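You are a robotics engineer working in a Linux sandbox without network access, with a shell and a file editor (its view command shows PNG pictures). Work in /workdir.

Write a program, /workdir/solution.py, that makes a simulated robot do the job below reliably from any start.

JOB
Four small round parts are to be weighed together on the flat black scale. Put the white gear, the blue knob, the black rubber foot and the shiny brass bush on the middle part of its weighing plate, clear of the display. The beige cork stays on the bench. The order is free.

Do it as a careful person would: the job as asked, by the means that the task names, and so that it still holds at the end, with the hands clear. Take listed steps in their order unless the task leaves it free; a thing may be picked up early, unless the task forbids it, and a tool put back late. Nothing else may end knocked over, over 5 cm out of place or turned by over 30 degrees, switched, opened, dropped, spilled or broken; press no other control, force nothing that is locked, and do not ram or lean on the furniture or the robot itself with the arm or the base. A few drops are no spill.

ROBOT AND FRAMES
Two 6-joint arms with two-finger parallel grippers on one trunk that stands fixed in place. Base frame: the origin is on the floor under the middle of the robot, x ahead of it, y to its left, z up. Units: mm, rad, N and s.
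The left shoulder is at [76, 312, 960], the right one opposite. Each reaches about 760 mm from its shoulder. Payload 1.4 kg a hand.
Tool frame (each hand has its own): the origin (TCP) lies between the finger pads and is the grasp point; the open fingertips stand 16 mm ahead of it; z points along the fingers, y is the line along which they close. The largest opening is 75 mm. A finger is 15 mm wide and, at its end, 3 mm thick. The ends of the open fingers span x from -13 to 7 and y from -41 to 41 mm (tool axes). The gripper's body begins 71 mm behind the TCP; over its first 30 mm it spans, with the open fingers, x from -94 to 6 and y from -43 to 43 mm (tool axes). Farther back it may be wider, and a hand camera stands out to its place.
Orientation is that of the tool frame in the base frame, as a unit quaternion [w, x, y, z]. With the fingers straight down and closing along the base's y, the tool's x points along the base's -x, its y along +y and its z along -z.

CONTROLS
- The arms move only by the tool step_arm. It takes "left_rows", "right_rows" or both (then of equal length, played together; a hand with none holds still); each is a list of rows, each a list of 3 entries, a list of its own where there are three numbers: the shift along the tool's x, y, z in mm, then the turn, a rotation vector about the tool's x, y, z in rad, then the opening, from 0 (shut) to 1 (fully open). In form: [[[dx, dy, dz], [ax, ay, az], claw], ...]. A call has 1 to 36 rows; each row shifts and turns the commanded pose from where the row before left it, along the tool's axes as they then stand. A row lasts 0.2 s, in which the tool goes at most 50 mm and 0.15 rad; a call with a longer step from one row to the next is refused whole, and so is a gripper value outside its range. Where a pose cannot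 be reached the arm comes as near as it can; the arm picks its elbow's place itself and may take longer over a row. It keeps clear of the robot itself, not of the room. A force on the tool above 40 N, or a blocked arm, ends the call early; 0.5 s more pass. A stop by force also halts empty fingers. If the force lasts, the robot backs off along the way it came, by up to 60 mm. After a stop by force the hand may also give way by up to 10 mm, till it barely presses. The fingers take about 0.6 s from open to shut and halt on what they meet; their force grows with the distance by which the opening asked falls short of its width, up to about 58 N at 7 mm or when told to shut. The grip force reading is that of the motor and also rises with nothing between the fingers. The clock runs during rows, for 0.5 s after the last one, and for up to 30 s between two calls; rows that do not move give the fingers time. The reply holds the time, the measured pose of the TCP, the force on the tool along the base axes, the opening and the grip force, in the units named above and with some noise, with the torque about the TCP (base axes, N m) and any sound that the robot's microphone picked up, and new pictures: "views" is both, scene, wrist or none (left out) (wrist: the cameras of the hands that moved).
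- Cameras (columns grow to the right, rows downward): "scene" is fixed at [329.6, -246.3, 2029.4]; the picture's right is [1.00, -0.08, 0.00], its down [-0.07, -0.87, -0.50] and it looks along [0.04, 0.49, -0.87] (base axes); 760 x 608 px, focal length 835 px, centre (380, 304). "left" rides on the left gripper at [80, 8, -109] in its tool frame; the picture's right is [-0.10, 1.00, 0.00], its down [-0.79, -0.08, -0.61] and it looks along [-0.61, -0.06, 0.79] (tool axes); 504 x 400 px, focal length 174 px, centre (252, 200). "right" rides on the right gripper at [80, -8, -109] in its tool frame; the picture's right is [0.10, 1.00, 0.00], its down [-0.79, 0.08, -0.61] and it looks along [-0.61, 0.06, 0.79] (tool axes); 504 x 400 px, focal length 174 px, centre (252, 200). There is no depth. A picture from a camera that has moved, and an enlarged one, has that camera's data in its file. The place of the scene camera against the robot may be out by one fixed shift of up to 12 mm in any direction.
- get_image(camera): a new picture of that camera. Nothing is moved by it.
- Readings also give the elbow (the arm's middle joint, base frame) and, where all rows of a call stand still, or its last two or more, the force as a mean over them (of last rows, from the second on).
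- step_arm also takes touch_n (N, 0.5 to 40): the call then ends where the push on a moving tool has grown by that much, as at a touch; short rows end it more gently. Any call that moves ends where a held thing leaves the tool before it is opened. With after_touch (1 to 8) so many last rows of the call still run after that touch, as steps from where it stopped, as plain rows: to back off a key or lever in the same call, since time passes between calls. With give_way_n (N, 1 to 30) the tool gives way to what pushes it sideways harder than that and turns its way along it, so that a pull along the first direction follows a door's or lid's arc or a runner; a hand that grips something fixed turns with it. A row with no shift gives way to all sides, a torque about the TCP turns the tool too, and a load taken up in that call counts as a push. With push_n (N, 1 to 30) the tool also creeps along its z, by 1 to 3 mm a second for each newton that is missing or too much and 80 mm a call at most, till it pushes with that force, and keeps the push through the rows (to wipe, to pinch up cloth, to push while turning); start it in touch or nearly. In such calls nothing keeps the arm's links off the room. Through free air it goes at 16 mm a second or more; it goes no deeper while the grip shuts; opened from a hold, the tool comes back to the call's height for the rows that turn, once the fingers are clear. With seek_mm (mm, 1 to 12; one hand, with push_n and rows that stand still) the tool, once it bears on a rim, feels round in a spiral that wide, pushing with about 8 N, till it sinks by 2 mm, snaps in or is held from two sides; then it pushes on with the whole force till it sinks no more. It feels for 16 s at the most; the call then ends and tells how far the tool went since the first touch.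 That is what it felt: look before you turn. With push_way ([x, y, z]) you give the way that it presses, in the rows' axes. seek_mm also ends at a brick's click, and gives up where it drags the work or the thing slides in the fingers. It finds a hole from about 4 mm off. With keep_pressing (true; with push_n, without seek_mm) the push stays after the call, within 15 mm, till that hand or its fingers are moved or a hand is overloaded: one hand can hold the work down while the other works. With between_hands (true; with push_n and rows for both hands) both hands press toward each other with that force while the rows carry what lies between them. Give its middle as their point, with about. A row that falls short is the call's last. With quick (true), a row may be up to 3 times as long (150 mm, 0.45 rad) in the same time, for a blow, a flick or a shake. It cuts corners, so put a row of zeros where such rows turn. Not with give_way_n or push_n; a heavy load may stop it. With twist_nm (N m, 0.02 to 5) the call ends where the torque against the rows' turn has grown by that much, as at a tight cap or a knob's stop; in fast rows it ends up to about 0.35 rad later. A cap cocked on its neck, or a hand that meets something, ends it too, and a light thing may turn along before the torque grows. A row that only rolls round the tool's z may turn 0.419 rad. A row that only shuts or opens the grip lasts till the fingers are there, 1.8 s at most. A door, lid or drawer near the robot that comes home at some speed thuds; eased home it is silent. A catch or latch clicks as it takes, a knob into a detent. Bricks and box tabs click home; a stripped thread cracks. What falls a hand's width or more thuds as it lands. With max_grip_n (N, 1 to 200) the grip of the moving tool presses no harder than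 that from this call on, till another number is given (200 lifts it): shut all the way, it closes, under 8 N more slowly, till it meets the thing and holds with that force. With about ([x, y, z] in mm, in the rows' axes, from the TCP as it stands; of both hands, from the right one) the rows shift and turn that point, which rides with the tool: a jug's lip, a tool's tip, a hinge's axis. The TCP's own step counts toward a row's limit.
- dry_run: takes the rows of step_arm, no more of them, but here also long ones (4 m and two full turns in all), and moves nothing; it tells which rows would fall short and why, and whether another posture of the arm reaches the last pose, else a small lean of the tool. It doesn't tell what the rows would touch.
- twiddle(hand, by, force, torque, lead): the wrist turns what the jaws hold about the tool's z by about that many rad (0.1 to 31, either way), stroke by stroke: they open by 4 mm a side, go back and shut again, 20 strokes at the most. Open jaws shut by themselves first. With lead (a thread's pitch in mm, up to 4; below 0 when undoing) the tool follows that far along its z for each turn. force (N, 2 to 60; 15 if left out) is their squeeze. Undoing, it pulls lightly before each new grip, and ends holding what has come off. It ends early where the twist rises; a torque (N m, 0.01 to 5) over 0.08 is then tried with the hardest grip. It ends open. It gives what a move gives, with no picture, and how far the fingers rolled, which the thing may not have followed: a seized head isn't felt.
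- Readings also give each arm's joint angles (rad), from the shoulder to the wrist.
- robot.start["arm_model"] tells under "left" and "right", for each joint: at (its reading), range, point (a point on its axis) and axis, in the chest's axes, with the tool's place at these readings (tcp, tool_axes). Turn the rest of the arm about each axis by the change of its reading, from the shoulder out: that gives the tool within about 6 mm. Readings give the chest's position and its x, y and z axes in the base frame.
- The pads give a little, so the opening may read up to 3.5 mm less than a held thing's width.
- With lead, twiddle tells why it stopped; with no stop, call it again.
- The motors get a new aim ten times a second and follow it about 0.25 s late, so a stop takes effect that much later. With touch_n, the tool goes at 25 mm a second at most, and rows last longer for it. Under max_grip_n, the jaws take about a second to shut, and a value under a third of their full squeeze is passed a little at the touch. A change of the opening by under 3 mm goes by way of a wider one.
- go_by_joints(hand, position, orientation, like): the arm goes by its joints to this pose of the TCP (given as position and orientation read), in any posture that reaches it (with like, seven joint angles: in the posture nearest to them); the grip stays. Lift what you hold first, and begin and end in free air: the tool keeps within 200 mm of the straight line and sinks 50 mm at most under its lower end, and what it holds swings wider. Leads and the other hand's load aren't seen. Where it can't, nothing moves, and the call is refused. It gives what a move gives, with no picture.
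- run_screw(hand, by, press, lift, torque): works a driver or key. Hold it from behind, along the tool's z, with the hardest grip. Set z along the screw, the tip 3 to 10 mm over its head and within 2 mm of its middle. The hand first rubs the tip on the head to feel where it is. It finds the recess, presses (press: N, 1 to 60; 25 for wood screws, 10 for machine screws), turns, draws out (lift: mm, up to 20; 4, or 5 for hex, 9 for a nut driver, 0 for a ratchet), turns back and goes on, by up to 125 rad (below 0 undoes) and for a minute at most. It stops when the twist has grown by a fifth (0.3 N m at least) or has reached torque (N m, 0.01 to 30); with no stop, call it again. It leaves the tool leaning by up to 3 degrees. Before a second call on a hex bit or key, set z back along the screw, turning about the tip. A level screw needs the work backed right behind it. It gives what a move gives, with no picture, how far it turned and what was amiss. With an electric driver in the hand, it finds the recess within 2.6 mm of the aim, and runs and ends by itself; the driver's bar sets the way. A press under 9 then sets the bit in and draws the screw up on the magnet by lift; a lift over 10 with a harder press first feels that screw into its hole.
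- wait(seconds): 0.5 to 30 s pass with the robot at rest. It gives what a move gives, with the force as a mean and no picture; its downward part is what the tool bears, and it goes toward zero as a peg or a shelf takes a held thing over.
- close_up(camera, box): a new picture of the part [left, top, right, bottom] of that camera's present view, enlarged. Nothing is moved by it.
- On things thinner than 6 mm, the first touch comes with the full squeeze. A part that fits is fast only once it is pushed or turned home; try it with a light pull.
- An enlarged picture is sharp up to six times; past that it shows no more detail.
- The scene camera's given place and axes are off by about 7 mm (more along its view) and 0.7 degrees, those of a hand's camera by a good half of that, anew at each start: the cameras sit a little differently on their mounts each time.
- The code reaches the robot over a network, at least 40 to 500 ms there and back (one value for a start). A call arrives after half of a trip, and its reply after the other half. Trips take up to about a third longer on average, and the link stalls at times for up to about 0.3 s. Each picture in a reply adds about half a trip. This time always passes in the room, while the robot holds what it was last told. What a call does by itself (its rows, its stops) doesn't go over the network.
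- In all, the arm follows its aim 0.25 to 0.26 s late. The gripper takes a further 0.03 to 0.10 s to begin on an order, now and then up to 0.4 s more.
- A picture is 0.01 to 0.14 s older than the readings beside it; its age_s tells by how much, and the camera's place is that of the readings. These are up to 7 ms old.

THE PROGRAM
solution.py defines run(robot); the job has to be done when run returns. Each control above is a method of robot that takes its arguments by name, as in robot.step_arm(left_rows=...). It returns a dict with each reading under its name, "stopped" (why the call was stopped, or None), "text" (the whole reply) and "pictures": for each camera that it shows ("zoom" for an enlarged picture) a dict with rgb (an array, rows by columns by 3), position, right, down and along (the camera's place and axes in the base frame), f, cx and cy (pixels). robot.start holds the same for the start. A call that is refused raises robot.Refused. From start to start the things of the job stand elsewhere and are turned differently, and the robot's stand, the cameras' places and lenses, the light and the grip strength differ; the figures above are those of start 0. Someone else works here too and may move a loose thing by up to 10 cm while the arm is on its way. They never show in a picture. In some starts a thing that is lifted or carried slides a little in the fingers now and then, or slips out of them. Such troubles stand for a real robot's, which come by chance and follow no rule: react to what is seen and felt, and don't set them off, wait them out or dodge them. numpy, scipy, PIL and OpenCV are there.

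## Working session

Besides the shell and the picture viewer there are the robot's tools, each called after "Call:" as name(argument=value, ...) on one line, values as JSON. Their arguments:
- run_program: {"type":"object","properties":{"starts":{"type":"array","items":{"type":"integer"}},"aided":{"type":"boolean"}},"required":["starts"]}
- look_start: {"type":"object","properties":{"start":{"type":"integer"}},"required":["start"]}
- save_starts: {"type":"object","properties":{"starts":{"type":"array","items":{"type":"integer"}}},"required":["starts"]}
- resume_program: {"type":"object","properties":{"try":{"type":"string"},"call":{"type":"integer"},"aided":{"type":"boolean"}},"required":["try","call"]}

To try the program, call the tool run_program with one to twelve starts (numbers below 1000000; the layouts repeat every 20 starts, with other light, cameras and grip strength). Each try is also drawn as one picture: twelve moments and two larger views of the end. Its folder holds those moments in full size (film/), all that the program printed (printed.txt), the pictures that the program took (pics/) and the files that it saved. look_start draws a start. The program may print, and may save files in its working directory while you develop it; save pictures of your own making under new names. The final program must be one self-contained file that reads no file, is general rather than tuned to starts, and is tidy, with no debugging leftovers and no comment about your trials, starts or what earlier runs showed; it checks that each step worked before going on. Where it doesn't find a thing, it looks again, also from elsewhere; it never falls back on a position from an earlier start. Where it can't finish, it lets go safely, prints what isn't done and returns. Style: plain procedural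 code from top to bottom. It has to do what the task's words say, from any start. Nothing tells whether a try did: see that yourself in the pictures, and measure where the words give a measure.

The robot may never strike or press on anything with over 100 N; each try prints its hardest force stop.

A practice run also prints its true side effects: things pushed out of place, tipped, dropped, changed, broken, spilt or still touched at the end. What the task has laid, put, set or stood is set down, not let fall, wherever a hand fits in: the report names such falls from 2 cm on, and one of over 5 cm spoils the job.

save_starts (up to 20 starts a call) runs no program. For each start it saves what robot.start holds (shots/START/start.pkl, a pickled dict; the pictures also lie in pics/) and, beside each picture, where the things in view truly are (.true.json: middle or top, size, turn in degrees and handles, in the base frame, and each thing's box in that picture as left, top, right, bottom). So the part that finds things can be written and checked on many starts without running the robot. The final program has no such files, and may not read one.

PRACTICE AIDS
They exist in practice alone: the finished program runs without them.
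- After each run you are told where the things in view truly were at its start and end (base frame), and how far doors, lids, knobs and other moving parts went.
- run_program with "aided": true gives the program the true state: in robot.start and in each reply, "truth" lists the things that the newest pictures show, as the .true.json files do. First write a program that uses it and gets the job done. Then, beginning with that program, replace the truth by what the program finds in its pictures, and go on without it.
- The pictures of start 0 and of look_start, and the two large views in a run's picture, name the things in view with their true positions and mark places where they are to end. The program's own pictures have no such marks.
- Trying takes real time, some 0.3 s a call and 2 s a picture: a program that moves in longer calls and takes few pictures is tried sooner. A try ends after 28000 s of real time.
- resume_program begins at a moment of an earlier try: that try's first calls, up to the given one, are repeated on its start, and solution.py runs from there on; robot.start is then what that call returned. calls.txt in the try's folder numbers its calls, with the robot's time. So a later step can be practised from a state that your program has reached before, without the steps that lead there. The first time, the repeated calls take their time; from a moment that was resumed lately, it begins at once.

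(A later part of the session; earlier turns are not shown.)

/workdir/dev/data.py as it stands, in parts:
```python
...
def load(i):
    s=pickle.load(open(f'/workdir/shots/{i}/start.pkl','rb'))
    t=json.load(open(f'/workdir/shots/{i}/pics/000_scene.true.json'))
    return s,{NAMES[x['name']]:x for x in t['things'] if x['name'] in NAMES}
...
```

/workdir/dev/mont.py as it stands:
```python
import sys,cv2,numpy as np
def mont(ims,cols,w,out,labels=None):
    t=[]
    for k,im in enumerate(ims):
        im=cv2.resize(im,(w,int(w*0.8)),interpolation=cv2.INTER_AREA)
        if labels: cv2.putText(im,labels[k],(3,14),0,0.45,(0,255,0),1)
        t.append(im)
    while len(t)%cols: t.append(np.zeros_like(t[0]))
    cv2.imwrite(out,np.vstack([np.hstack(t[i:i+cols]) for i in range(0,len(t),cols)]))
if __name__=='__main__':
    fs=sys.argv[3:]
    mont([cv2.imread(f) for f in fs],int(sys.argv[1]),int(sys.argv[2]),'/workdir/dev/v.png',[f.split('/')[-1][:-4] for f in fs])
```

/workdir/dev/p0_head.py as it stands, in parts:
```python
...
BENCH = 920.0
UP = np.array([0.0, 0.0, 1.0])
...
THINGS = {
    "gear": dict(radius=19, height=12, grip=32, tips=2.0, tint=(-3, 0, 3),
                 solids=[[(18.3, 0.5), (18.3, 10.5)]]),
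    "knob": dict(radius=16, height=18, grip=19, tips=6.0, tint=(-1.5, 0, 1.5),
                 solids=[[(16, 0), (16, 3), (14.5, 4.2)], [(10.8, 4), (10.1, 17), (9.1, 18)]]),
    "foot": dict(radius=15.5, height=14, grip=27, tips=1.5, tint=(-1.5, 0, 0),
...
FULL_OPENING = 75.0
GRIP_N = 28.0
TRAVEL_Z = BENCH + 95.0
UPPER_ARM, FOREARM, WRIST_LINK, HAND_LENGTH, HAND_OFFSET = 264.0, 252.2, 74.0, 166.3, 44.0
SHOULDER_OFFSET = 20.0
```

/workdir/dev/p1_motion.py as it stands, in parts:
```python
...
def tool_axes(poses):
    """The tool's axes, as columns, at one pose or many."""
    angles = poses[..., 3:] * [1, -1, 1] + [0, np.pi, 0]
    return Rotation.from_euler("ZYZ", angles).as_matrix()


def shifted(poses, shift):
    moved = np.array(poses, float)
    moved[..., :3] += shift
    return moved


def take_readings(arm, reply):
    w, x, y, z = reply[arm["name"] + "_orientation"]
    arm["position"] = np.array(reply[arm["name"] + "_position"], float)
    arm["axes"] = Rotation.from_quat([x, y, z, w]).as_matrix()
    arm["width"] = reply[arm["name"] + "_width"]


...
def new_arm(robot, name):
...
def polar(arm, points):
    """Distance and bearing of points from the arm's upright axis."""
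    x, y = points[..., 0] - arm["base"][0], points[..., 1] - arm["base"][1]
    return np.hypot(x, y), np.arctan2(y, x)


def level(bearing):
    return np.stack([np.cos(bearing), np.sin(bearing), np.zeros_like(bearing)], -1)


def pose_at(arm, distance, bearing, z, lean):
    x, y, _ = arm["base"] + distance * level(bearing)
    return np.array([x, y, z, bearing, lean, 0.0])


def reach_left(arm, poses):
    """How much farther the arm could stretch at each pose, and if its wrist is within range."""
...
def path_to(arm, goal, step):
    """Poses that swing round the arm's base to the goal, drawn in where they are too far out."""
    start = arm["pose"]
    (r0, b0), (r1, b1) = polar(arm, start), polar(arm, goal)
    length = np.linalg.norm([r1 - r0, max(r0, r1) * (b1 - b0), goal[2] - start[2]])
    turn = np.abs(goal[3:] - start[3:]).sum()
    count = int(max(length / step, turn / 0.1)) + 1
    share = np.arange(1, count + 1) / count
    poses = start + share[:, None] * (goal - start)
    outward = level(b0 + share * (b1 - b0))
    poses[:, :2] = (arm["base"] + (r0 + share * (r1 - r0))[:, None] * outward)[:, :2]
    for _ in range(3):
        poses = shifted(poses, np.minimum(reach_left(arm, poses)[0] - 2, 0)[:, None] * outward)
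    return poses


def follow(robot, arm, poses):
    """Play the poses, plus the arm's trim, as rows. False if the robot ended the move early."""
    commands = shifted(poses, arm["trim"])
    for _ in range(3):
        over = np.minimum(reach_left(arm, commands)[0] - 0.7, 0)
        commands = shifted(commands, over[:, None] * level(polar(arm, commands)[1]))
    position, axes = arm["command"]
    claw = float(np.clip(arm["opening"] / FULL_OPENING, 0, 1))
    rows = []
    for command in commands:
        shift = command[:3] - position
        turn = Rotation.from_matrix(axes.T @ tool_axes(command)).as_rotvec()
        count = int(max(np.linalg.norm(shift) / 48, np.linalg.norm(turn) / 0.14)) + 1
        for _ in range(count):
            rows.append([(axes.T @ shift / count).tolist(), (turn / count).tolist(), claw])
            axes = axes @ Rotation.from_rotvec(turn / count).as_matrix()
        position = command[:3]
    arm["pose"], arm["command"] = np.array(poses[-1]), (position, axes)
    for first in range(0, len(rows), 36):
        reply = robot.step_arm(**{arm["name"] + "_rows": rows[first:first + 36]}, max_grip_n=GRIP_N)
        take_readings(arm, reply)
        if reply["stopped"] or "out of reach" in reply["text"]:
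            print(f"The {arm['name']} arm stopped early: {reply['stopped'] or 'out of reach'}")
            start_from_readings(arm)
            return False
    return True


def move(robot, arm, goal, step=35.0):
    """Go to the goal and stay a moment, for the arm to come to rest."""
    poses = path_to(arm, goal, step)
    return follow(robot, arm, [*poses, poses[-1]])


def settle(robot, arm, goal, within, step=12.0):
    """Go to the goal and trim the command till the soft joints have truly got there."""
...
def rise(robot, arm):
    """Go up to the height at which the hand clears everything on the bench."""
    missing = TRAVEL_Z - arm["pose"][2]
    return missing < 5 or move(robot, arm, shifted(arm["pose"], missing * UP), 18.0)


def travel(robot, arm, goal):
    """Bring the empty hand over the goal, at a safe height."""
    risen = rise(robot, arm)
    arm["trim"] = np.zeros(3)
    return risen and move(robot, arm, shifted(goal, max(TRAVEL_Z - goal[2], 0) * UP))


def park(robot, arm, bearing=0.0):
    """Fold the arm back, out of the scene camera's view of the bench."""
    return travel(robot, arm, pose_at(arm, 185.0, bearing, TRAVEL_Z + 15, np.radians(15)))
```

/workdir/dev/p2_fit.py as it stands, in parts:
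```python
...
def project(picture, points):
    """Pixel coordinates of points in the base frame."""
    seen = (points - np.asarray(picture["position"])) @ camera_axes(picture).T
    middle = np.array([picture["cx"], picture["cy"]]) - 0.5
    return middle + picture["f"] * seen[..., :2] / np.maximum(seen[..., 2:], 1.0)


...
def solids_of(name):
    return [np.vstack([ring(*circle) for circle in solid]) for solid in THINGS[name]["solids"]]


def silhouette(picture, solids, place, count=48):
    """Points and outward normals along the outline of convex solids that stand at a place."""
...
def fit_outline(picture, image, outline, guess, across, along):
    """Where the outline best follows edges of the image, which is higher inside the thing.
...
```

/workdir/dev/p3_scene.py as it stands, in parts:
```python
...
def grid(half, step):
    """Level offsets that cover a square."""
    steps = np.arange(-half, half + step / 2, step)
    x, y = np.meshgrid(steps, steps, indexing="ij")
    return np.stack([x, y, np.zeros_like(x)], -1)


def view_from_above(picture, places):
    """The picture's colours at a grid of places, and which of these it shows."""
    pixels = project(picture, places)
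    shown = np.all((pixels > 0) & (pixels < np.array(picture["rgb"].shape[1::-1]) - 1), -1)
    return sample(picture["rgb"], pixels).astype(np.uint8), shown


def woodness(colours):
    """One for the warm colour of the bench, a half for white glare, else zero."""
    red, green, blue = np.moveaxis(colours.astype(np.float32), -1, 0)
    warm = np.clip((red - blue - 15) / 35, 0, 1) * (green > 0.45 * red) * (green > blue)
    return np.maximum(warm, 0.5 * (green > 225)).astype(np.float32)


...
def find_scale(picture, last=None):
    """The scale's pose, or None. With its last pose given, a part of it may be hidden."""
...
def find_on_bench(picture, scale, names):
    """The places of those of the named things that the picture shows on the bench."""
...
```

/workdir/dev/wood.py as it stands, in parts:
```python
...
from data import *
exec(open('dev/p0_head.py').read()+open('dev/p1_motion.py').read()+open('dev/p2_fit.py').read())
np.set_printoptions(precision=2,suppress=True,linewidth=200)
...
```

View /workdir/dev/v.png

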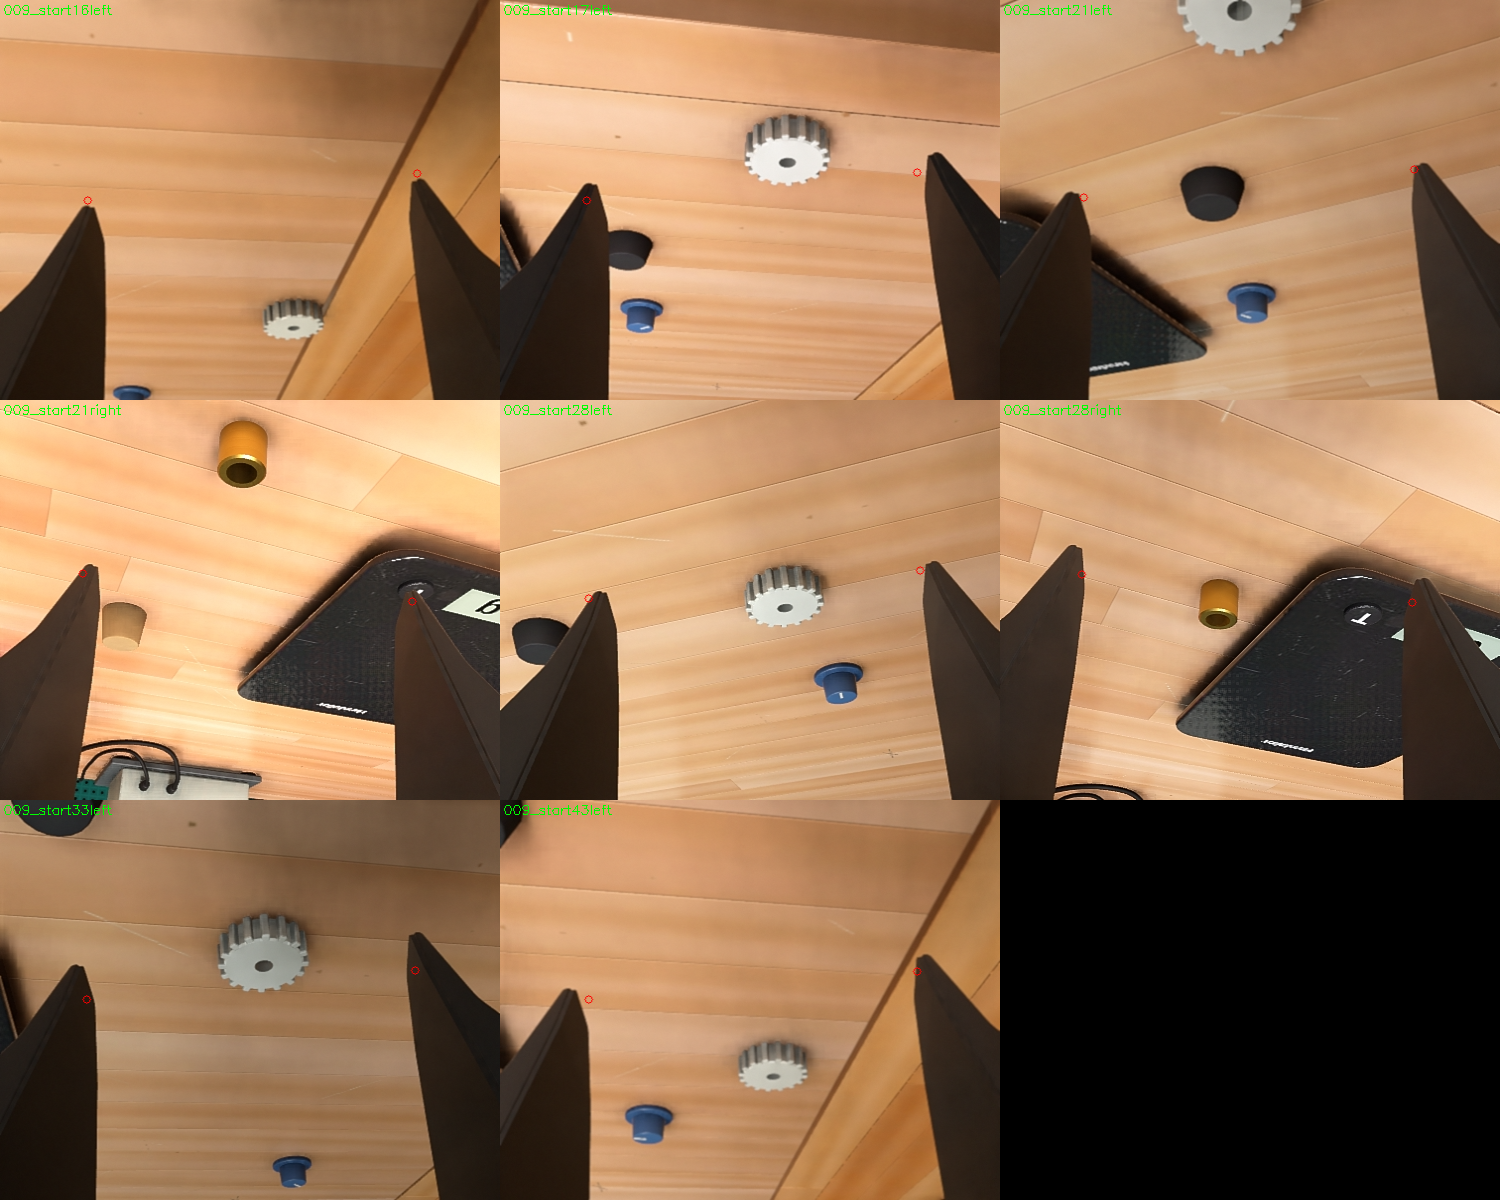

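```bash
cd /workdir && cat > dev/t4.py <<'E'
import pickle,glob,sys
sys.path.insert(0,'dev')
from mont import mont
exec(''.join(open(f'dev/{f}.py').read() for f in ('p0_head','p1_motion','p2_fit','p3_scene')))
np.set_printoptions(precision=2,suppress=True)
def tinted(picture, tint):
    rgb = picture["rgb"].astype(np.float32)
    return rgb @ np.float32(tint) / np.float32(np.percentile(rgb[..., 0], 65))
def fit(pic,a,TIP):
    tips=[(TIP+[0,a['width']/2,0])*[1,s,1]@a['axes'].T for s in (-1,1)]
    def outline(place):
        pts,nr=silhouette(pic,tips,place,80)
        ends=project(pic,np.array([t[0] for t in tips])+place)
        near=np.linalg.norm(pts[:,None]-ends,axis=-1).min(1)<0.065*pic['f']
        return pts[near],nr[near]
    g=a['position']+a['axes']@[3,0,16]
    p,s=fit_outline(pic,tinted(pic,(-1.5,0,0)),outline,g,12,10)
    return p,s,outline(p),(g-p)@a['axes']
E=[e for f in sorted(glob.glob('runs/009*/log.pkl')) for e in pickle.load(open(f,'rb')) if e['tag']=='tips']
mk=lambda v:np.array([[0,v[0],0],[0,v[1],0],[-10,v[2],0],[-18,v[3],-16],[2,v[4],-16]])
ims=[]
for e in E:
    p,s,(pts,nr),m=fit(e['pic'],e['arm'],mk([0.4,2.8,0,0,7]))
    print(e['arm']['name'],e['arm']['width'],round(s,2),m,m@np.array([-.524,0,.85]))
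    for k in (0,1):
        q=pts[(pts[:,0]>252)==k]; c=q.mean(0)
        im=cv2.resize(cv2.getRectSubPix(np.ascontiguousarray(e['pic']['rgb'][...,::-1]),(81,65),tuple(map(float,c))),None,fx=5,fy=5,interpolation=cv2.INTER_CUBIC)
        for u in q: cv2.circle(im,tuple(int(round(v)) for v in (u-c+[40,32])*5+2),2,(0,255,0),-1)
        ims.append(im)
mont(ims[:8],4,380,'dev/v.png')
E
python3 dev/t4.py
```

```text
left 74.9 0.97 [ 1.54 -0.01  0.9 ] -0.04338232760505353
left 75.1 0.98 [-5.5  -2.91  2.21] 4.762214127801061
left 75.1 0.91 [-4.67  0.07  5.82] 7.392954430580146
right 74.8 0.57 [-3.78 -2.93  2.88] 4.425805495910943
left 75.2 0.96 [-0.68 -2.98 -1.46] -0.8855638352783659
right 75.0 0.63 [-9.32 -0.2   4.16] 8.41750775736158
left 74.8 0.95 [-8.27  0.19 -1.39] 3.150573118280167
left 74.8 0.96 [-7.4   0.82  7.49] 10.245286592977694
```

View /workdir/dev/v.png

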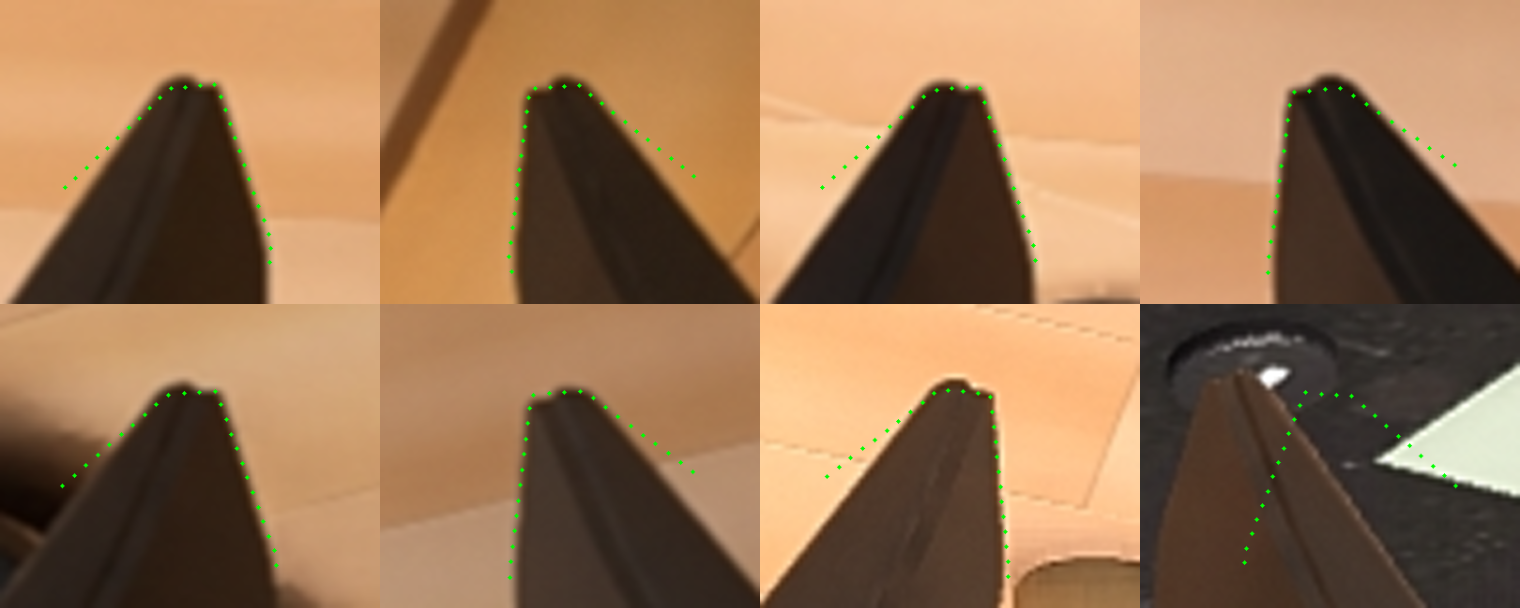

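```bash
cd /workdir && cat > dev/p4_hand.py <<'E'
# ---------------------------------------------------------------- looking with a hand's camera

def tinted(picture, tint):
    """A grey image, free of the light's strength, in which things of this tint are high."""
    rgb = picture["rgb"].astype(np.float32)
    return rgb @ np.float32(tint) / np.float32(max(np.percentile(rgb[..., 0], 80), 120))


def close_up(robot, camera, whole, point, width):
    """An enlarged picture of so many mm round a point, given a whole picture of that camera."""
    size = np.array(whole["rgb"].shape[1::-1])
    depth = max((point - np.asarray(whole["position"])) @ whole["along"], 1.0)
    half = size / 2 * min(width * whole["f"] / depth / size[1], 1.0)
    middle = np.clip(project(whole, point), half, size - half)
    box = np.round([*(middle - half), *(middle + half)]).astype(int).tolist()
    return robot.close_up(camera=camera, box=box)["pictures"]["zoom"]


def hand_close_up(robot, arm, point, width):
    first = dict(name=arm["name"])
    take_readings(first, robot.start)
    as_at_first = first["position"] + first["axes"] @ ((point - arm["position"]) @ arm["axes"])
    return close_up(robot, arm["name"], robot.start["pictures"][arm["name"]], as_at_first, width)


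def measure_mount(robot, arm):
    """How far the camera is off its given place (tool axes), from the open fingertips, or None."""
    between = arm["position"] + arm["axes"] @ FINGERTIPS
    picture = hand_close_up(robot, arm, between, 95.0)
    tip = np.array([[0, 0.4, 0], [0, 2.8, 0], [-10, 0, 0], [-18, 0, -16], [2, 5.3, -16]])
    tips = [(tip + [0, arm["width"] / 2, 0]) * [1, side, 1] @ arm["axes"].T for side in (-1, 1)]

    def outline(place):
        points, normals = silhouette(picture, tips, place, 80)
        ends = project(picture, np.array([tips[0][0], tips[1][0]]) + place)
        near = np.linalg.norm(points[:, None] - ends, axis=-1).min(1) < 0.065 * picture["f"]
        return points[near], normals[near]

    seen, support = fit_outline(picture, tinted(picture, (-1.5, 0, 0)), outline, between, 15, 12)
    return (between - seen) @ arm["axes"] if support > 0.85 else None


def calibrate(robot, arm, scene):
    """Hold the fingers against plain wood and find out how the hand's camera sits."""
    def plainness(bearing):
        backdrop = pose_at(arm, 490.0, bearing, BENCH, 0.0)[:3] + grid(90, 10.0)
        return woodness(view_from_above(scene, backdrop)[0]).mean() - 0.1 * abs(bearing)

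    for bearing in sorted(np.linspace(-0.7, 0.7, 9), key=plainness, reverse=True)[:4]:
        if arm["mount"] is None:
            arm["opening"] = FULL_OPENING
            if travel(robot, arm, pose_at(arm, 330.0, bearing, TRAVEL_Z + 15, 0.45)):
                arm["mount"] = measure_mount(robot, arm)
    return arm["mount"] is not None


def look_at(robot, arm, name, guess, across, along):
    """Where a part stands in terms of the arm's readings, or None if it isn't near the guess."""
    mount = arm["axes"] @ arm["mount"]
    picture = hand_close_up(robot, arm, guess - mount + 8 * UP, 2 * across + 70.0)
    solids = solids_of(name)
    place, support = fit_outline(picture, tinted(picture, THINGS[name]["tint"]),
                                 lambda at: silhouette(picture, solids, at), guess - mount, across, along)
    note("look", name, round(support, 2), place + mount, place + mount - guess)
    return place + mount if support > 0.55 else None


E
python3 - <<'E'
p=open('dev/p0_head.py').read()
p=p.replace("GRIP_N = 28.0\n","GRIP_N = 28.0\nFINGERTIPS = np.array([3.0, 0.0, 16.0])\n")
open('dev/p0_head.py','w').write(p)
p=open('dev/p1_motion.py').read()
p=p.replace("reach_left(arm, poses)[0] - 2, 0)","reach_left(arm, poses)[0] - 4, 0)").replace("commands)[0] - 0.7, 0)","commands)[0] - 3, 0)")
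p=p.replace('''    missing = TRAVEL_Z - arm["pose"][2]
    return missing < 5 or move(robot, arm, shifted(arm["pose"], missing * UP), 18.0)
''','''    missing = TRAVEL_Z - arm["pose"][2]
    goal = shifted(arm["pose"], missing * UP)
    goal[4] = max(goal[4], np.radians(15))
    return missing < 5 or move(robot, arm, goal, 18.0)
''')
open('dev/p1_motion.py','w').write(p)
E
cat > dev/t5.py <<'E'
import pickle
exec(''.join(open(f'dev/{f}.py').read() for f in ('p0_head','p1_motion')))
arm=dict(base=np.array([60.,300,960]))
s=pickle.load(open('shots/0/start.pkl','rb')); print(s['arm_model']['left'])
for roll in (0,-30,-45,-60,-90,-105):
    out=f'roll {roll}: '
    for lean in (45,50,55,60,63,66,70,74,78,85):
        r=np.arange(500,820,1.0); R=tool_axes(np.array([0,0,0,0,np.radians(lean),np.radians(roll)]))
        P=np.array([[*(np.array([60+x,300,945])-R@[0,0,16]),0,np.radians(lean),np.radians(roll)] for x in r])
        sl,ok=reach_left(arm,P)
        cam=(R@[87,9,-134])[2]; body=min((R@[x,y,-87])[2] for x in (6,-94) for y in (-43,43))
        out+=f'{lean}:{r[sl>3].max():.0f}(c{cam:.0f},b{body:.0f}) '
    print(out)
E
python3 dev/t5.py; cat runs/008_start16/printed.txt | tail -40
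```

```text
{'at': [-0.6346, 0.0281, 0.0, 1.58109, 1.49365, 1.55788, -0.63408], 'range': [[-2.58309, 3.01942], [-1.53589, 2.05949], [0.0, 0.0], [0.03491, 3.05433], [-1.53589, 1.53589], [0.03491, 3.10669], [-2.05949, 2.05949]], 'point': [[60.0, 300.0, -40.9], [76.1, 311.8, 0.0], [76.1, 311.8, 0.0], [82.1, 316.2, 263.9], [281.1, 462.7, 314.4], [315.2, 487.9, 242.0], [284.8, 464.9, 205.2]], 'axis': [[0.0, 0.0, -1.0], [-0.5928, 0.8053, 0.0], [0.0, 0.0, 0.0], [-0.5928, 0.8053, 0.0], [-0.5928, 0.8053, 0.0], [0.8047, 0.5924, 0.0386], [-0.0388, -0.0125, 0.9992]], 'slides': [False, False, False, False, False, False, False], 'tcp': [245.9, 466.5, 72.6], 'tool_axes': [[-0.9993, 0.0001, -0.0388], [-0.0004, 0.9999, 0.0125], [0.0388, 0.0125, -0.9992]]}
roll 0: 45:643(c33,b57) 50:667(c19,b51) 55:689(c6,b45) 60:710(c-8,b38) 63:721(c-17,b34) 66:732(c-25,b30) 70:746(c-36,b24) 74:758(c-47,b18) 78:768(c-57,b12) 85:782(c-75,b2) 
roll -30: 45:649(c38,b43) 50:672(c25,b35) 55:694(c11,b28) 60:714(c-2,b20) 63:725(c-10,b16) 66:736(c-18,b11) 70:748(c-29,b5) 74:760(c-40,b-2) 78:769(c-50,b-8) 85:782(c-68,b-19) 
roll -45: 45:655(c47,b37) 50:678(c34,b29) 55:699(c21,b22) 60:719(c8,b13) 63:730(c0,b9) 66:740(c-8,b4) 70:752(c-18,b-3) 74:762(c-28,b-9) 78:771(c-39,b-16) 85:783(c-56,b-27) 
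roll -60: 45:664(c58,b33) 50:686(c47,b25) 55:706(c35,b17) 60:725(c23,b9) 63:735(c15,b4) 66:745(c8,b-1) 70:756(c-2,b-8) 74:766(c-12,b-15) 78:774(c-22,b-21) 85:784(c-39,b-33) 
roll -90: 45:684(c88,b31) 50:705(c79,b23) 55:724(c69,b15) 60:740(c59,b6) 63:749(c53,b1) 66:757(c46,b-4) 70:767(c37,b-11) 74:774(c28,b-17) 78:780(c19,b-24) 85:786(c3,b-35) 
roll -105: 45:695(c105,b15) 50:715(c97,b5) 55:733(c88,b-4) 60:748(c79,b-14) 63:756(c73,b-19) 66:764(c67,b-25) 70:772(c59,b-32) 74:779(c50,b-39) 78:784(c41,b-46) 85:788(c25,b-58) 
```

```bash
cd /workdir && cat > dev/dbg.py <<'E'
# ---- debugging
import pickle
np.set_printoptions(precision=1,suppress=True,linewidth=220)
LOGF=open('log.txt','w')
def note(*a):
    print(*a,file=LOGF,flush=True)
NAMES={'nylon gear':'gear','brass bush':'bush','control knob':'knob','rubber foot':'foot','cork stopper':'cork','bench scale pan':'pan'}
def truth(r):
    t=r.get('truth') or []; t=t['things'] if isinstance(t,dict) else t
    return {NAMES[x['name']]:np.array(x.get('centre',x.get('top')),float) for x in t if x['name'] in NAMES}

E
cat > dev/x_drag.py <<'E'
def run(robot):
    arms=[new_arm(robot,n) for n in ('left','right')]
    for a in arms: park(robot,a)
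    r=robot.get_image(camera='scene'); T0=truth(r); scene=r['pictures']['scene']
    scale=find_scale(scene); F=find_on_bench(scene,scale,list(THINGS))
    arm=arms[0]; calibrate(robot,arm,scene); note('mount',arm['mount'])
    P=F['knob']; arm['opening']=0
    def press_pose(P):
        b=polar(arm,P)[1]
        for lean in np.radians(np.arange(45,73,1)):
            p=np.array([*(P+21*UP+8*level(b)),b,lean,-np.pi/2]); p=shifted(p,-tool_axes(p)@[0,0,16])
            if reach_left(arm,p)[0]>6: break
        return p
    p=press_pose(P+15*UP); travel(robot,arm,p); 
    P=look_at(robot,arm,'knob',P+15*UP,40,40); p=press_pose(P)
    settle(robot,arm,shifted(p,30*UP),3)
    P=look_at(robot,arm,'knob',P,15,20); p=press_pose(P)
    settle(robot,arm,shifted(p,12*UP),2)
    P2=look_at(robot,arm,'knob',P,10,10); P=P if P2 is None else P2; p[:3]=press_pose(P)[:3]
    settle(robot,arm,shifted(p,6*UP),1.5)
    note('lean',np.degrees(p[4]),'P',P,'p',p[:3],'pos',arm['position'],'trim',arm['trim'])
    for k in range(9):
        move(robot,arm,shifted(arm['pose'],-3*UP)); note('down',arm['position']-p[:3],arm['command'][0]-arm['position'])
        if arm['position'][2]-arm['command'][0][2]>13: break
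    arm['trim'][2]=0
    hand_close_up(robot,arm,arm['position'],110)
    for k in range(6):
        g=shifted(arm['pose'],-15*level(p[3])); g[2]=arm['position'][2]-13
        move(robot,arm,g,4); 
        r=robot.get_image(camera='left')
        note('drag',arm['position']-p[:3],truth(r).get('knob',np.zeros(3))-T0['knob'])
    rise(robot,arm)
    print(truth(robot.get_image(camera='left')).get('knob',0)-T0['knob'])
E
cat dev/p0_head.py dev/p1_motion.py dev/p2_fit.py dev/p3_scene.py dev/p4_hand.py dev/dbg.py dev/x_drag.py > solution.py
```

```text
(no output)
```

Call:
run_program(starts=[2,14,19], aided=true)

```text
start 2: the program ran to its end; ended at 64 s after 42 calls; force stops 0; side effects: none; picture: runs/010_start2/film.png
truly, at the start (base frame, mm): nylon gear middle [492.0, 127.0, 926.0], turned -8.0 degrees; bench scale pan top [578.0, -7.0, 938.0], turned -90.0 degrees; brass bush middle [343.0, -165.0, 929.0], turned 135.0 degrees; control knob middle [768.0, 194.0, 929.0], turned 73.0 degrees; rubber foot middle [384.0, 138.0, 927.0], turned 16.0 degrees; bench scale tare button middle [474.0, -62.0, 939.0], slid to -0.0 (shut 0.0, open 2.0); bench scale middle [560.0, -7.0, 929.0], turned -90.0 degrees
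truly, at the end (base frame, mm): nylon gear middle [492.0, 127.0, 926.0], turned -8.0 degrees; bench scale pan top [578.0, -7.0, 938.0], turned -90.0 degrees; brass bush middle [343.0, -165.0, 929.0], turned 135.0 degrees; control knob middle [683.0, 203.0, 929.0], turned 72.0 degrees; rubber foot middle [384.0, 138.0, 927.0], turned 16.0 degrees; bench scale middle [560.0, -7.0, 929.0], turned -90.0 degrees; bench scale tare button middle [474.0, -62.0, 939.0], slid to -0.0 (shut 0.0, open 2.0); cork stopper middle [600.0, -187.0, 931.0], turned -90.0 degrees; hand controller middle [1015.0, -53.0, 1026.0], turned -90.0 degrees
truly, parts that move: bench scale tare button slides from 0 (shut) to 2 (open) mm: -0 at the start, -0 to -0 on the way, -0 at the end
[-85.   9.   0.]

start 14: the program ran to its end; ended at 62 s after 46 calls; force stops 0; side effects: none; picture: runs/010_start14/film.png
truly, at the start (base frame, mm): nylon gear middle [558.0, 303.0, 926.0], turned 36.0 degrees; bench scale pan top [678.0, -10.0, 938.0], turned -90.0 degrees; brass bush middle [518.0, -100.0, 929.0], turned 148.0 degrees; control knob middle [820.0, 299.0, 929.0], turned 3.0 degrees; rubber foot middle [446.0, -19.0, 927.0], turned 123.0 degrees; bench scale tare button middle [574.0, -65.0, 939.0], slid to -0.0 (shut 0.0, open 2.0); cork stopper middle [700.0, -190.0, 931.0], turned -90.0 degrees
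truly, at the end (base frame, mm): nylon gear middle [558.0, 303.0, 926.0], turned 36.0 degrees; bench scale pan top [678.0, -10.0, 938.0], turned -90.0 degrees; brass bush middle [518.0, -100.0, 929.0], turned 148.0 degrees; control knob middle [821.0, 299.0, 929.0], turned 3.0 degrees; rubber foot middle [446.0, -19.0, 927.0], turned 123.0 degrees; bench scale middle [660.0, -10.0, 929.0], turned -90.0 degrees; bench scale tare button middle [574.0, -65.0, 939.0], slid to -0.0 (shut 0.0, open 2.0); computer mouse middle [982.0, 642.0, 939.0], turned -98.0 degrees
truly, parts that move: bench scale tare button slides from 0 (shut) to 2 (open) mm: -0 at the start, -0 to -0 on the way, -0 at the end
[1. 0. 0.]

start 19: the program ran to its end; ended at 44 s after 39 calls; force stops 1, the hardest at 40 N; side effects: none; picture: runs/010_start19/film.png
truly, at the start (base frame, mm): nylon gear middle [528.0, 281.0, 926.0], turned 104.0 degrees; bench scale pan top [578.0, -53.0, 938.0], turned -90.0 degrees; brass bush middle [369.0, -94.0, 929.0], turned -27.0 degrees; control knob middle [742.0, 234.0, 929.0], turned -37.0 degrees; rubber foot middle [394.0, 181.0, 927.0], turned 66.0 degrees; bench scale tare button middle [474.0, -108.0, 939.0], slid to -0.0 (shut 0.0, open 2.0); bench scale middle [560.0, -53.0, 929.0], turned -90.0 degrees; cork stopper middle [600.0, -233.0, 931.0], turned -90.0 degrees
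truly, at the end (base frame, mm): nylon gear middle [528.0, 281.0, 926.0], turned 104.0 degrees; bench scale pan top [578.0, -53.0, 938.0], turned -90.0 degrees; brass bush middle [369.0, -94.0, 929.0], turned -27.0 degrees; control knob middle [666.0, 238.0, 929.0], turned -38.0 degrees; rubber foot middle [394.0, 181.0, 927.0], turned 66.0 degrees; bench scale tare button middle [474.0, -108.0, 939.0], slid to -0.0 (shut 0.0, open 2.0); bench scale middle [560.0, -53.0, 929.0], turned -90.0 degrees; cork stopper middle [600.0, -233.0, 931.0], turned -90.0 degrees
truly, parts that move: bench scale tare button slides from 0 (shut) to 2 (open) mm: -0 at the start, -0 to -0 on the way, -0 at the end
The left arm stopped early: stopped in row 2 (left hand): the force on the tool passed its limit at 40 N (the readings are from after the stop); the commanded pose is now the measured one
[-76.   4.   0.]
```

```bash
cd /workdir && for s in 2 14 19; do echo == $s; cat runs/010_start$s/log.txt; done; ls runs/010_start14/pics; grep -n -i "stop" runs/010_start19/calls.txt | cut -c1-300; python3 dev/mont.py 5 320 runs/010_start{2,14,19}/pics/*zoom*.png
```

```text
== 2
mount [-7.5 -2.6 -2. ]
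look knob 0.99 [775.  193.7 933.1] [28.  -0.3 -1.9]
look knob 0.98 [773.2 194.4 933.5] [-1.7  0.7  0.4]
look knob 0.97 [772.7 194.7 933.2] [-0.6  0.2 -0.3]
lean 58.00000000000001 P [772.7 194.7 933.2] p [767.2 195.5 962.7] pos [767.6 195.5 985.9] trim [0.2 0.  0. ]
down [ 1.1  0.9 -2.1] [-0.9 -0.9  5.1]
down [ 2.  -0.6 -1.9] [-1.8  0.6  1.9]
down [ 2.3 -0.4 -2.5] [-2.1  0.4 -0.5]
down [ 2.8 -0.1 -2.3] [-2.6  0.1 -3.7]
down [ 3.9 -0.5 -2.6] [-3.7  0.5 -6.4]
down [ 4.1 -0.4 -2.8] [-3.9  0.4 -9.2]
down [ 5.1 -0.9 -2.9] [ -4.9   0.9 -12.1]
down [ 5.9 -0.5 -2.9] [ -5.7   0.5 -15.1]
drag [-8.   0.9 -3.1] [-5.  0.  0.]
drag [-22.7   2.1  -2.8] [-20.   1.   0.]
drag [-37.6   4.2  -3.5] [-34.   2.   0.]
drag [-51.4   5.9  -3.6] [-48.   3.   0.]
drag [-67.3   8.   -3.8] [-64.   6.   0.]
drag [-81.8  10.4  -4. ] [-79.   8.   0.]
== 14
mount [ 2.2  0.6 -3. ]
look knob 0.98 [829.8 299.2 907.6] [ 17.8  19.2 -27.4]
look knob 0.95 [833.5 307.5 910.9] [3.7 8.3 3.3]
look knob 0.95 [834.6 309.  912.9] [1.1 1.6 2. ]
lean 72.0 P [834.6 309.  912.9] p [827.4 308.9 938.9] pos [816.  309.  945.8] trim [-0.8  1.1 -1. ]
down [-11.5  -0.    7. ] [-1.2  1.  -5.1]
down [-12.5  -0.    0.5] [-0.2  1.  -1.6]
down [-12.8   0.1   0. ] [ 0.1  0.9 -4.1]
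down [-12.3   0.5   0.1] [-0.4  0.5 -7.2]
down [-12.5   0.3   0.2] [ -0.2   0.7 -10.3]
down [-12.4   0.2  -0.3] [ -0.3   0.8 -12.8]
down [-12.4   0.5  -0.7] [ -0.3   0.5 -15.4]
drag [-23.5  -0.2   0.6] [1. 0. 0.]
drag [-37.   -0.3   0.1] [1. 0. 0.]
drag [-52.9  -0.6  -0.3] [1. 0. 0.]
drag [-67.7  -0.5  -0.4] [1. 0. 0.]
drag [-81.9  -0.9  -0.6] [1. 0. 0.]
drag [-96.6  -1.   -0.9] [1. 0. 0.]
== 19
mount [-2.2 -2.5  1.7]
look knob 0.92 [756.5 235.6 969.9] [  9.5 -12.4  34.9]
look knob 0.99 [754.7 234.8 941.7] [ -1.8  -0.8 -28.2]
look knob 0.21 [771.6 258.2 920.6] [ 16.9  23.4 -21.1]
lean 53.0 P [754.7 234.8 941.7] p [750.  235.3 972.3] pos [749.2 235.1 979.4] trim [ 0.2  0.  -4.1]
down [-0.4 -0.2  3.3] [ 0.6  0.2 -4.4]
down [ 0.1 -0.5  0.7] [ 0.1  0.5 -4.8]
down [-0.8 -0.7 -3. ] [ 1.   0.7 -4.1]
down [ 0.2 -0.7 -2.2] [-0.   0.7 -7.9]
down [ 0.6 -0.9 -6.3] [-0.4  0.9 -6.8]
down [ 0.1 -0.8 -7.3] [ 0.1  0.8 -8.8]
down [ 0.6 -0.8 -7.4] [ -0.4   0.8 -11.7]
down [ 1.2 -0.6 -8.9] [ -1.    0.6 -13.2]
drag [-12.2   0.8  -8.4] [-11.   0.   0.]
drag [-25.2   1.6  -8.3] [-22.   1.   0.]
drag [-41.2   2.5  -7.6] [-36.   1.   0.]
drag [-56.1   3.9  -7.3] [-50.   2.   0.]
drag [-70.1   5.1  -6.9] [-63.   3.   0.]
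drag [-84.3   5.6  -6.3] [-76.   4.   0.]
000_left.json
000_left.png
000_right.json
000_right.png
000_scene.json
000_scene.png
006_scene.json
006_scene.png
008_zoom.json
008_zoom.png
011_zoom.json
011_zoom.png
017_zoom.json
017_zoom.png
024_zoom.json
024_zoom.png
038_zoom.json
038_zoom.png
041_left.json
041_left.png
043_left.json
043_left.png
046_left.json
046_left.png
048_left.json
048_left.png
050_left.json
050_left.png
053_left.json
053_left.png
055_left.json
055_left.png
```

View /workdir/dev/v.png

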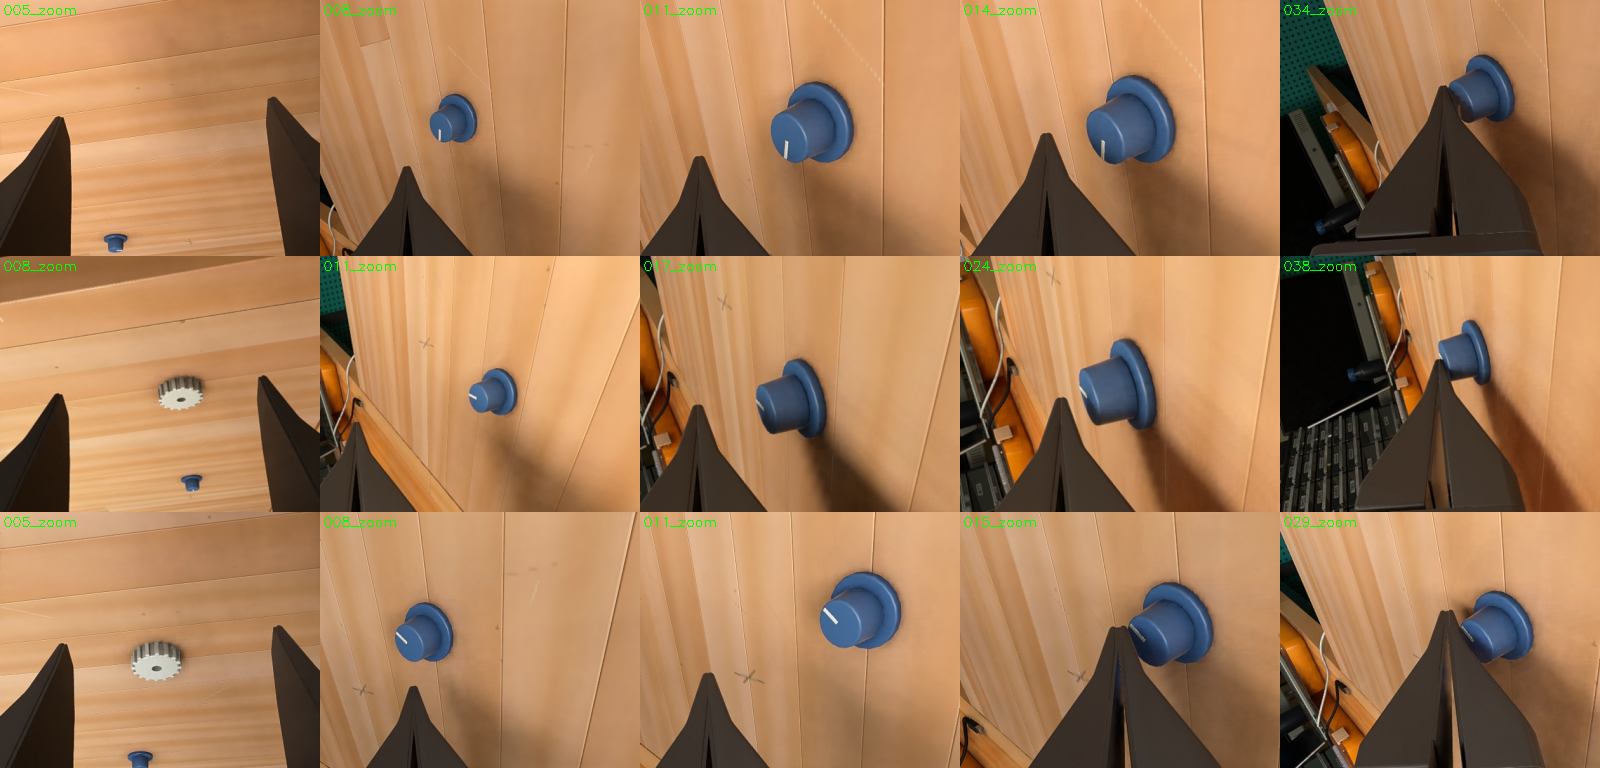

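```bash
cd /workdir && head -c 1500 runs/010_start19/calls.txt; echo; ls runs/010_start19; for f in runs/010_start19/pics/0{08,11,15}_zoom.json runs/010_start2/pics/0{08,11,14}_zoom.json; do cat $f | tr -d ' \n' | cut -c1-400; echo; done
```

```text
1 1.5 s step_arm
2 3.5 s step_arm
3 3.7 s get_image
4 7.2 s step_arm
5 7.3 s close_up
6 12.5 s step_arm
7 12.6 s close_up
8 14.2 s step_arm
9 15.4 s step_arm
10 15.5 s close_up
11 17.3 s step_arm
12 18.3 s step_arm
13 18.4 s close_up
14 20.0 s step_arm
15 21.0 s step_arm
16 22.0 s step_arm
17 23.1 s step_arm
18 24.1 s step_arm
19 25.1 s step_arm
20 26.2 s step_arm
21 27.3 s step_arm
22 28.3 s step_arm
23 29.4 s step_arm
24 30.4 s step_arm
25 30.5 s close_up
26 32.2 s step_arm
27 32.4 s get_image
28 34.1 s step_arm
29 34.2 s get_image
30 35.9 s step_arm
31 36.0 s get_image
32 37.8 s step_arm
33 37.9 s get_image
34 39.7 s step_arm
35 39.8 s get_image
36 41.5 s step_arm
37 41.6 s get_image
38 43.3 s step_arm
39 43.5 s get_image

calls.txt
film
film.png
log.txt
pics
printed.txt
solution.py
{"position":[631.8,179.2,1076.5],"right":[-0.6338,0.1524,-0.7584],"down":[-0.3549,0.8139,0.4601],"along":[0.6873,0.5607,-0.4617],"f":471.0,"cx":138.5,"cy":327.0,"age_s":0.037}

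{"position":[640.7,165.1,1086.6],"right":[-0.5461,0.155,-0.8232],"down":[-0.3854,0.826,0.4113],"along":[0.7438,0.5419,-0.3914],"f":657.6,"cx":95.4,"cy":328.3,"age_s":0.05}

{"position":[649.7,164.3,1023.2],"right":[-0.6448,0.1545,-0.7485],"down":[-0.3335,0.8243,0.4575],"along":[0.6878,0.5446,-0.48],"f":636.5,"cx":237.4,"cy":253.0,"age_s":0.055}

{"position":[628.0,133.4,1072.6],"right":[-0.591,0.1948,-0.7827],"down":[-0.3083,0.8422,0.4423],"along":[0.7454,0.5028,-0.4377],"f":459.9,"cx":134.6,"cy":333.3,"age_s":0.111}

{"position":[655.8,131.4,1042.9],"right":[-0.4884,0.1764,-0.8546],"down":[-0.3645,0.8486,0.3835],"along":[0.7928,0.4988,-0.3501],"f":631.9,"cx":90.6,"cy":345.0,"age_s":0.118}

{"position":[659.6,130.0,1025.0],"right":[-0.4963,0.1774,-0.85],"down":[-0.3608,0.8483,0.3877],"along":[0.7897,0.499,-0.3569],"f":657.6,"cx":133.1,"cy":313.2,"age_s":0.105}
```

```bash
cd /workdir && cat > dev/x_osc.py <<'E'
def run(robot):
    arm=new_arm(robot,'left'); park(robot,arm); arm['opening']=0
    for lean,roll in ((45,0),(55,-90),(68,-90)):
        for slack in (40,20,10,5):
            r=np.arange(400,800,1.0); P=np.array([pose_at(arm,x,-0.1,1010,np.radians(lean))+[0,0,0,0,0,np.radians(roll)] for x in r])
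            p=P[reach_left(arm,P)[0]>slack][-1]
            for dz,step in ((25,35),(0,12)):
                ok=move(robot,arm,shifted(p,dz*UP),step)
                Z=[arm['position']-arm['pose'][:3]];F=[];J=[]
                for k in range(7):
                    q=robot.wait(seconds=0.5); Z.append(q['left_position']-arm['pose'][:3]); F.append(np.linalg.norm(q['left_force'])); J.append(q['left_joint angles'])
                note(lean,roll,slack,dz,ok,'z',np.array(Z)[:,2],'F',round(max(F)),'jptp',np.degrees(np.ptp(J,axis=0)))
E
cat dev/p0_head.py dev/p1_motion.py dev/dbg.py dev/x_osc.py > solution.py
```

```text
(no output)
```

Call:
run_program(starts=[2,19], aided=true)

```text
start 2: the program ran to its end; ended at 301 s after 193 calls; force stops 0; side effects: none; picture: runs/011_start2/film.png
truly, at the start (base frame, mm): nylon gear middle [492.0, 127.0, 926.0], turned -8.0 degrees; bench scale pan top [578.0, -7.0, 938.0], turned -90.0 degrees; brass bush middle [343.0, -165.0, 929.0], turned 135.0 degrees; control knob middle [768.0, 194.0, 929.0], turned 73.0 degrees; rubber foot middle [384.0, 138.0, 927.0], turned 16.0 degrees; bench scale tare button middle [474.0, -62.0, 939.0], slid to -0.0 (shut 0.0, open 2.0); bench scale middle [560.0, -7.0, 929.0], turned -90.0 degrees
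truly, at the end (base frame, mm): nylon gear middle [492.0, 127.0, 926.0], turned -8.0 degrees; bench scale pan top [578.0, -7.0, 938.0], turned -90.0 degrees; brass bush middle [343.0, -165.0, 929.0], turned 135.0 degrees; control knob middle [768.0, 194.0, 929.0], turned 73.0 degrees; rubber foot middle [384.0, 138.0, 927.0], turned 16.0 degrees; bench scale middle [560.0, -7.0, 929.0], turned -90.0 degrees; hand controller middle [1015.0, -53.0, 1026.0], turned -90.0 degrees; computer mouse middle [882.0, 642.0, 939.0], turned -98.0 degrees; bench scale tare button middle [474.0, -62.0, 939.0], slid to -0.0 (shut 0.0, open 2.0)
truly, parts that move: bench scale tare button slides from 0 (shut) to 2 (open) mm: -0 at the start, -0 to -0 on the way, -0 at the end

start 19: the program ran to its end; ended at 229 s after 193 calls; force stops 0; side effects: none; picture: runs/011_start19/film.png
truly, at the start (base frame, mm): nylon gear middle [528.0, 281.0, 926.0], turned 104.0 degrees; bench scale pan top [578.0, -53.0, 938.0], turned -90.0 degrees; brass bush middle [369.0, -94.0, 929.0], turned -27.0 degrees; control knob middle [742.0, 234.0, 929.0], turned -37.0 degrees; rubber foot middle [394.0, 181.0, 927.0], turned 66.0 degrees; bench scale tare button middle [474.0, -108.0, 939.0], slid to -0.0 (shut 0.0, open 2.0); bench scale middle [560.0, -53.0, 929.0], turned -90.0 degrees; cork stopper middle [600.0, -233.0, 931.0], turned -90.0 degrees
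truly, at the end (base frame, mm): nylon gear middle [528.0, 281.0, 926.0], turned 104.0 degrees; bench scale pan top [578.0, -53.0, 938.0], turned -90.0 degrees; brass bush middle [369.0, -94.0, 929.0], turned -27.0 degrees; control knob middle [742.0, 234.0, 929.0], turned -37.0 degrees; rubber foot middle [394.0, 181.0, 927.0], turned 66.0 degrees; hand controller middle [1015.0, -53.0, 1026.0], turned -90.0 degrees; bench scale middle [560.0, -53.0, 929.0], turned -90.0 degrees; computer mouse middle [882.0, 642.0, 939.0], turned -98.0 degrees; bench scale tare button middle [474.0, -108.0, 939.0], slid to -0.0 (shut 0.0, open 2.0); cork stopper middle [600.0, -233.0, 931.0], turned -90.0 degrees
truly, parts that move: bench scale tare button slides from 0 (shut) to 2 (open) mm: -0 at the start, -0 to -0 on the way, -0 at the end
```

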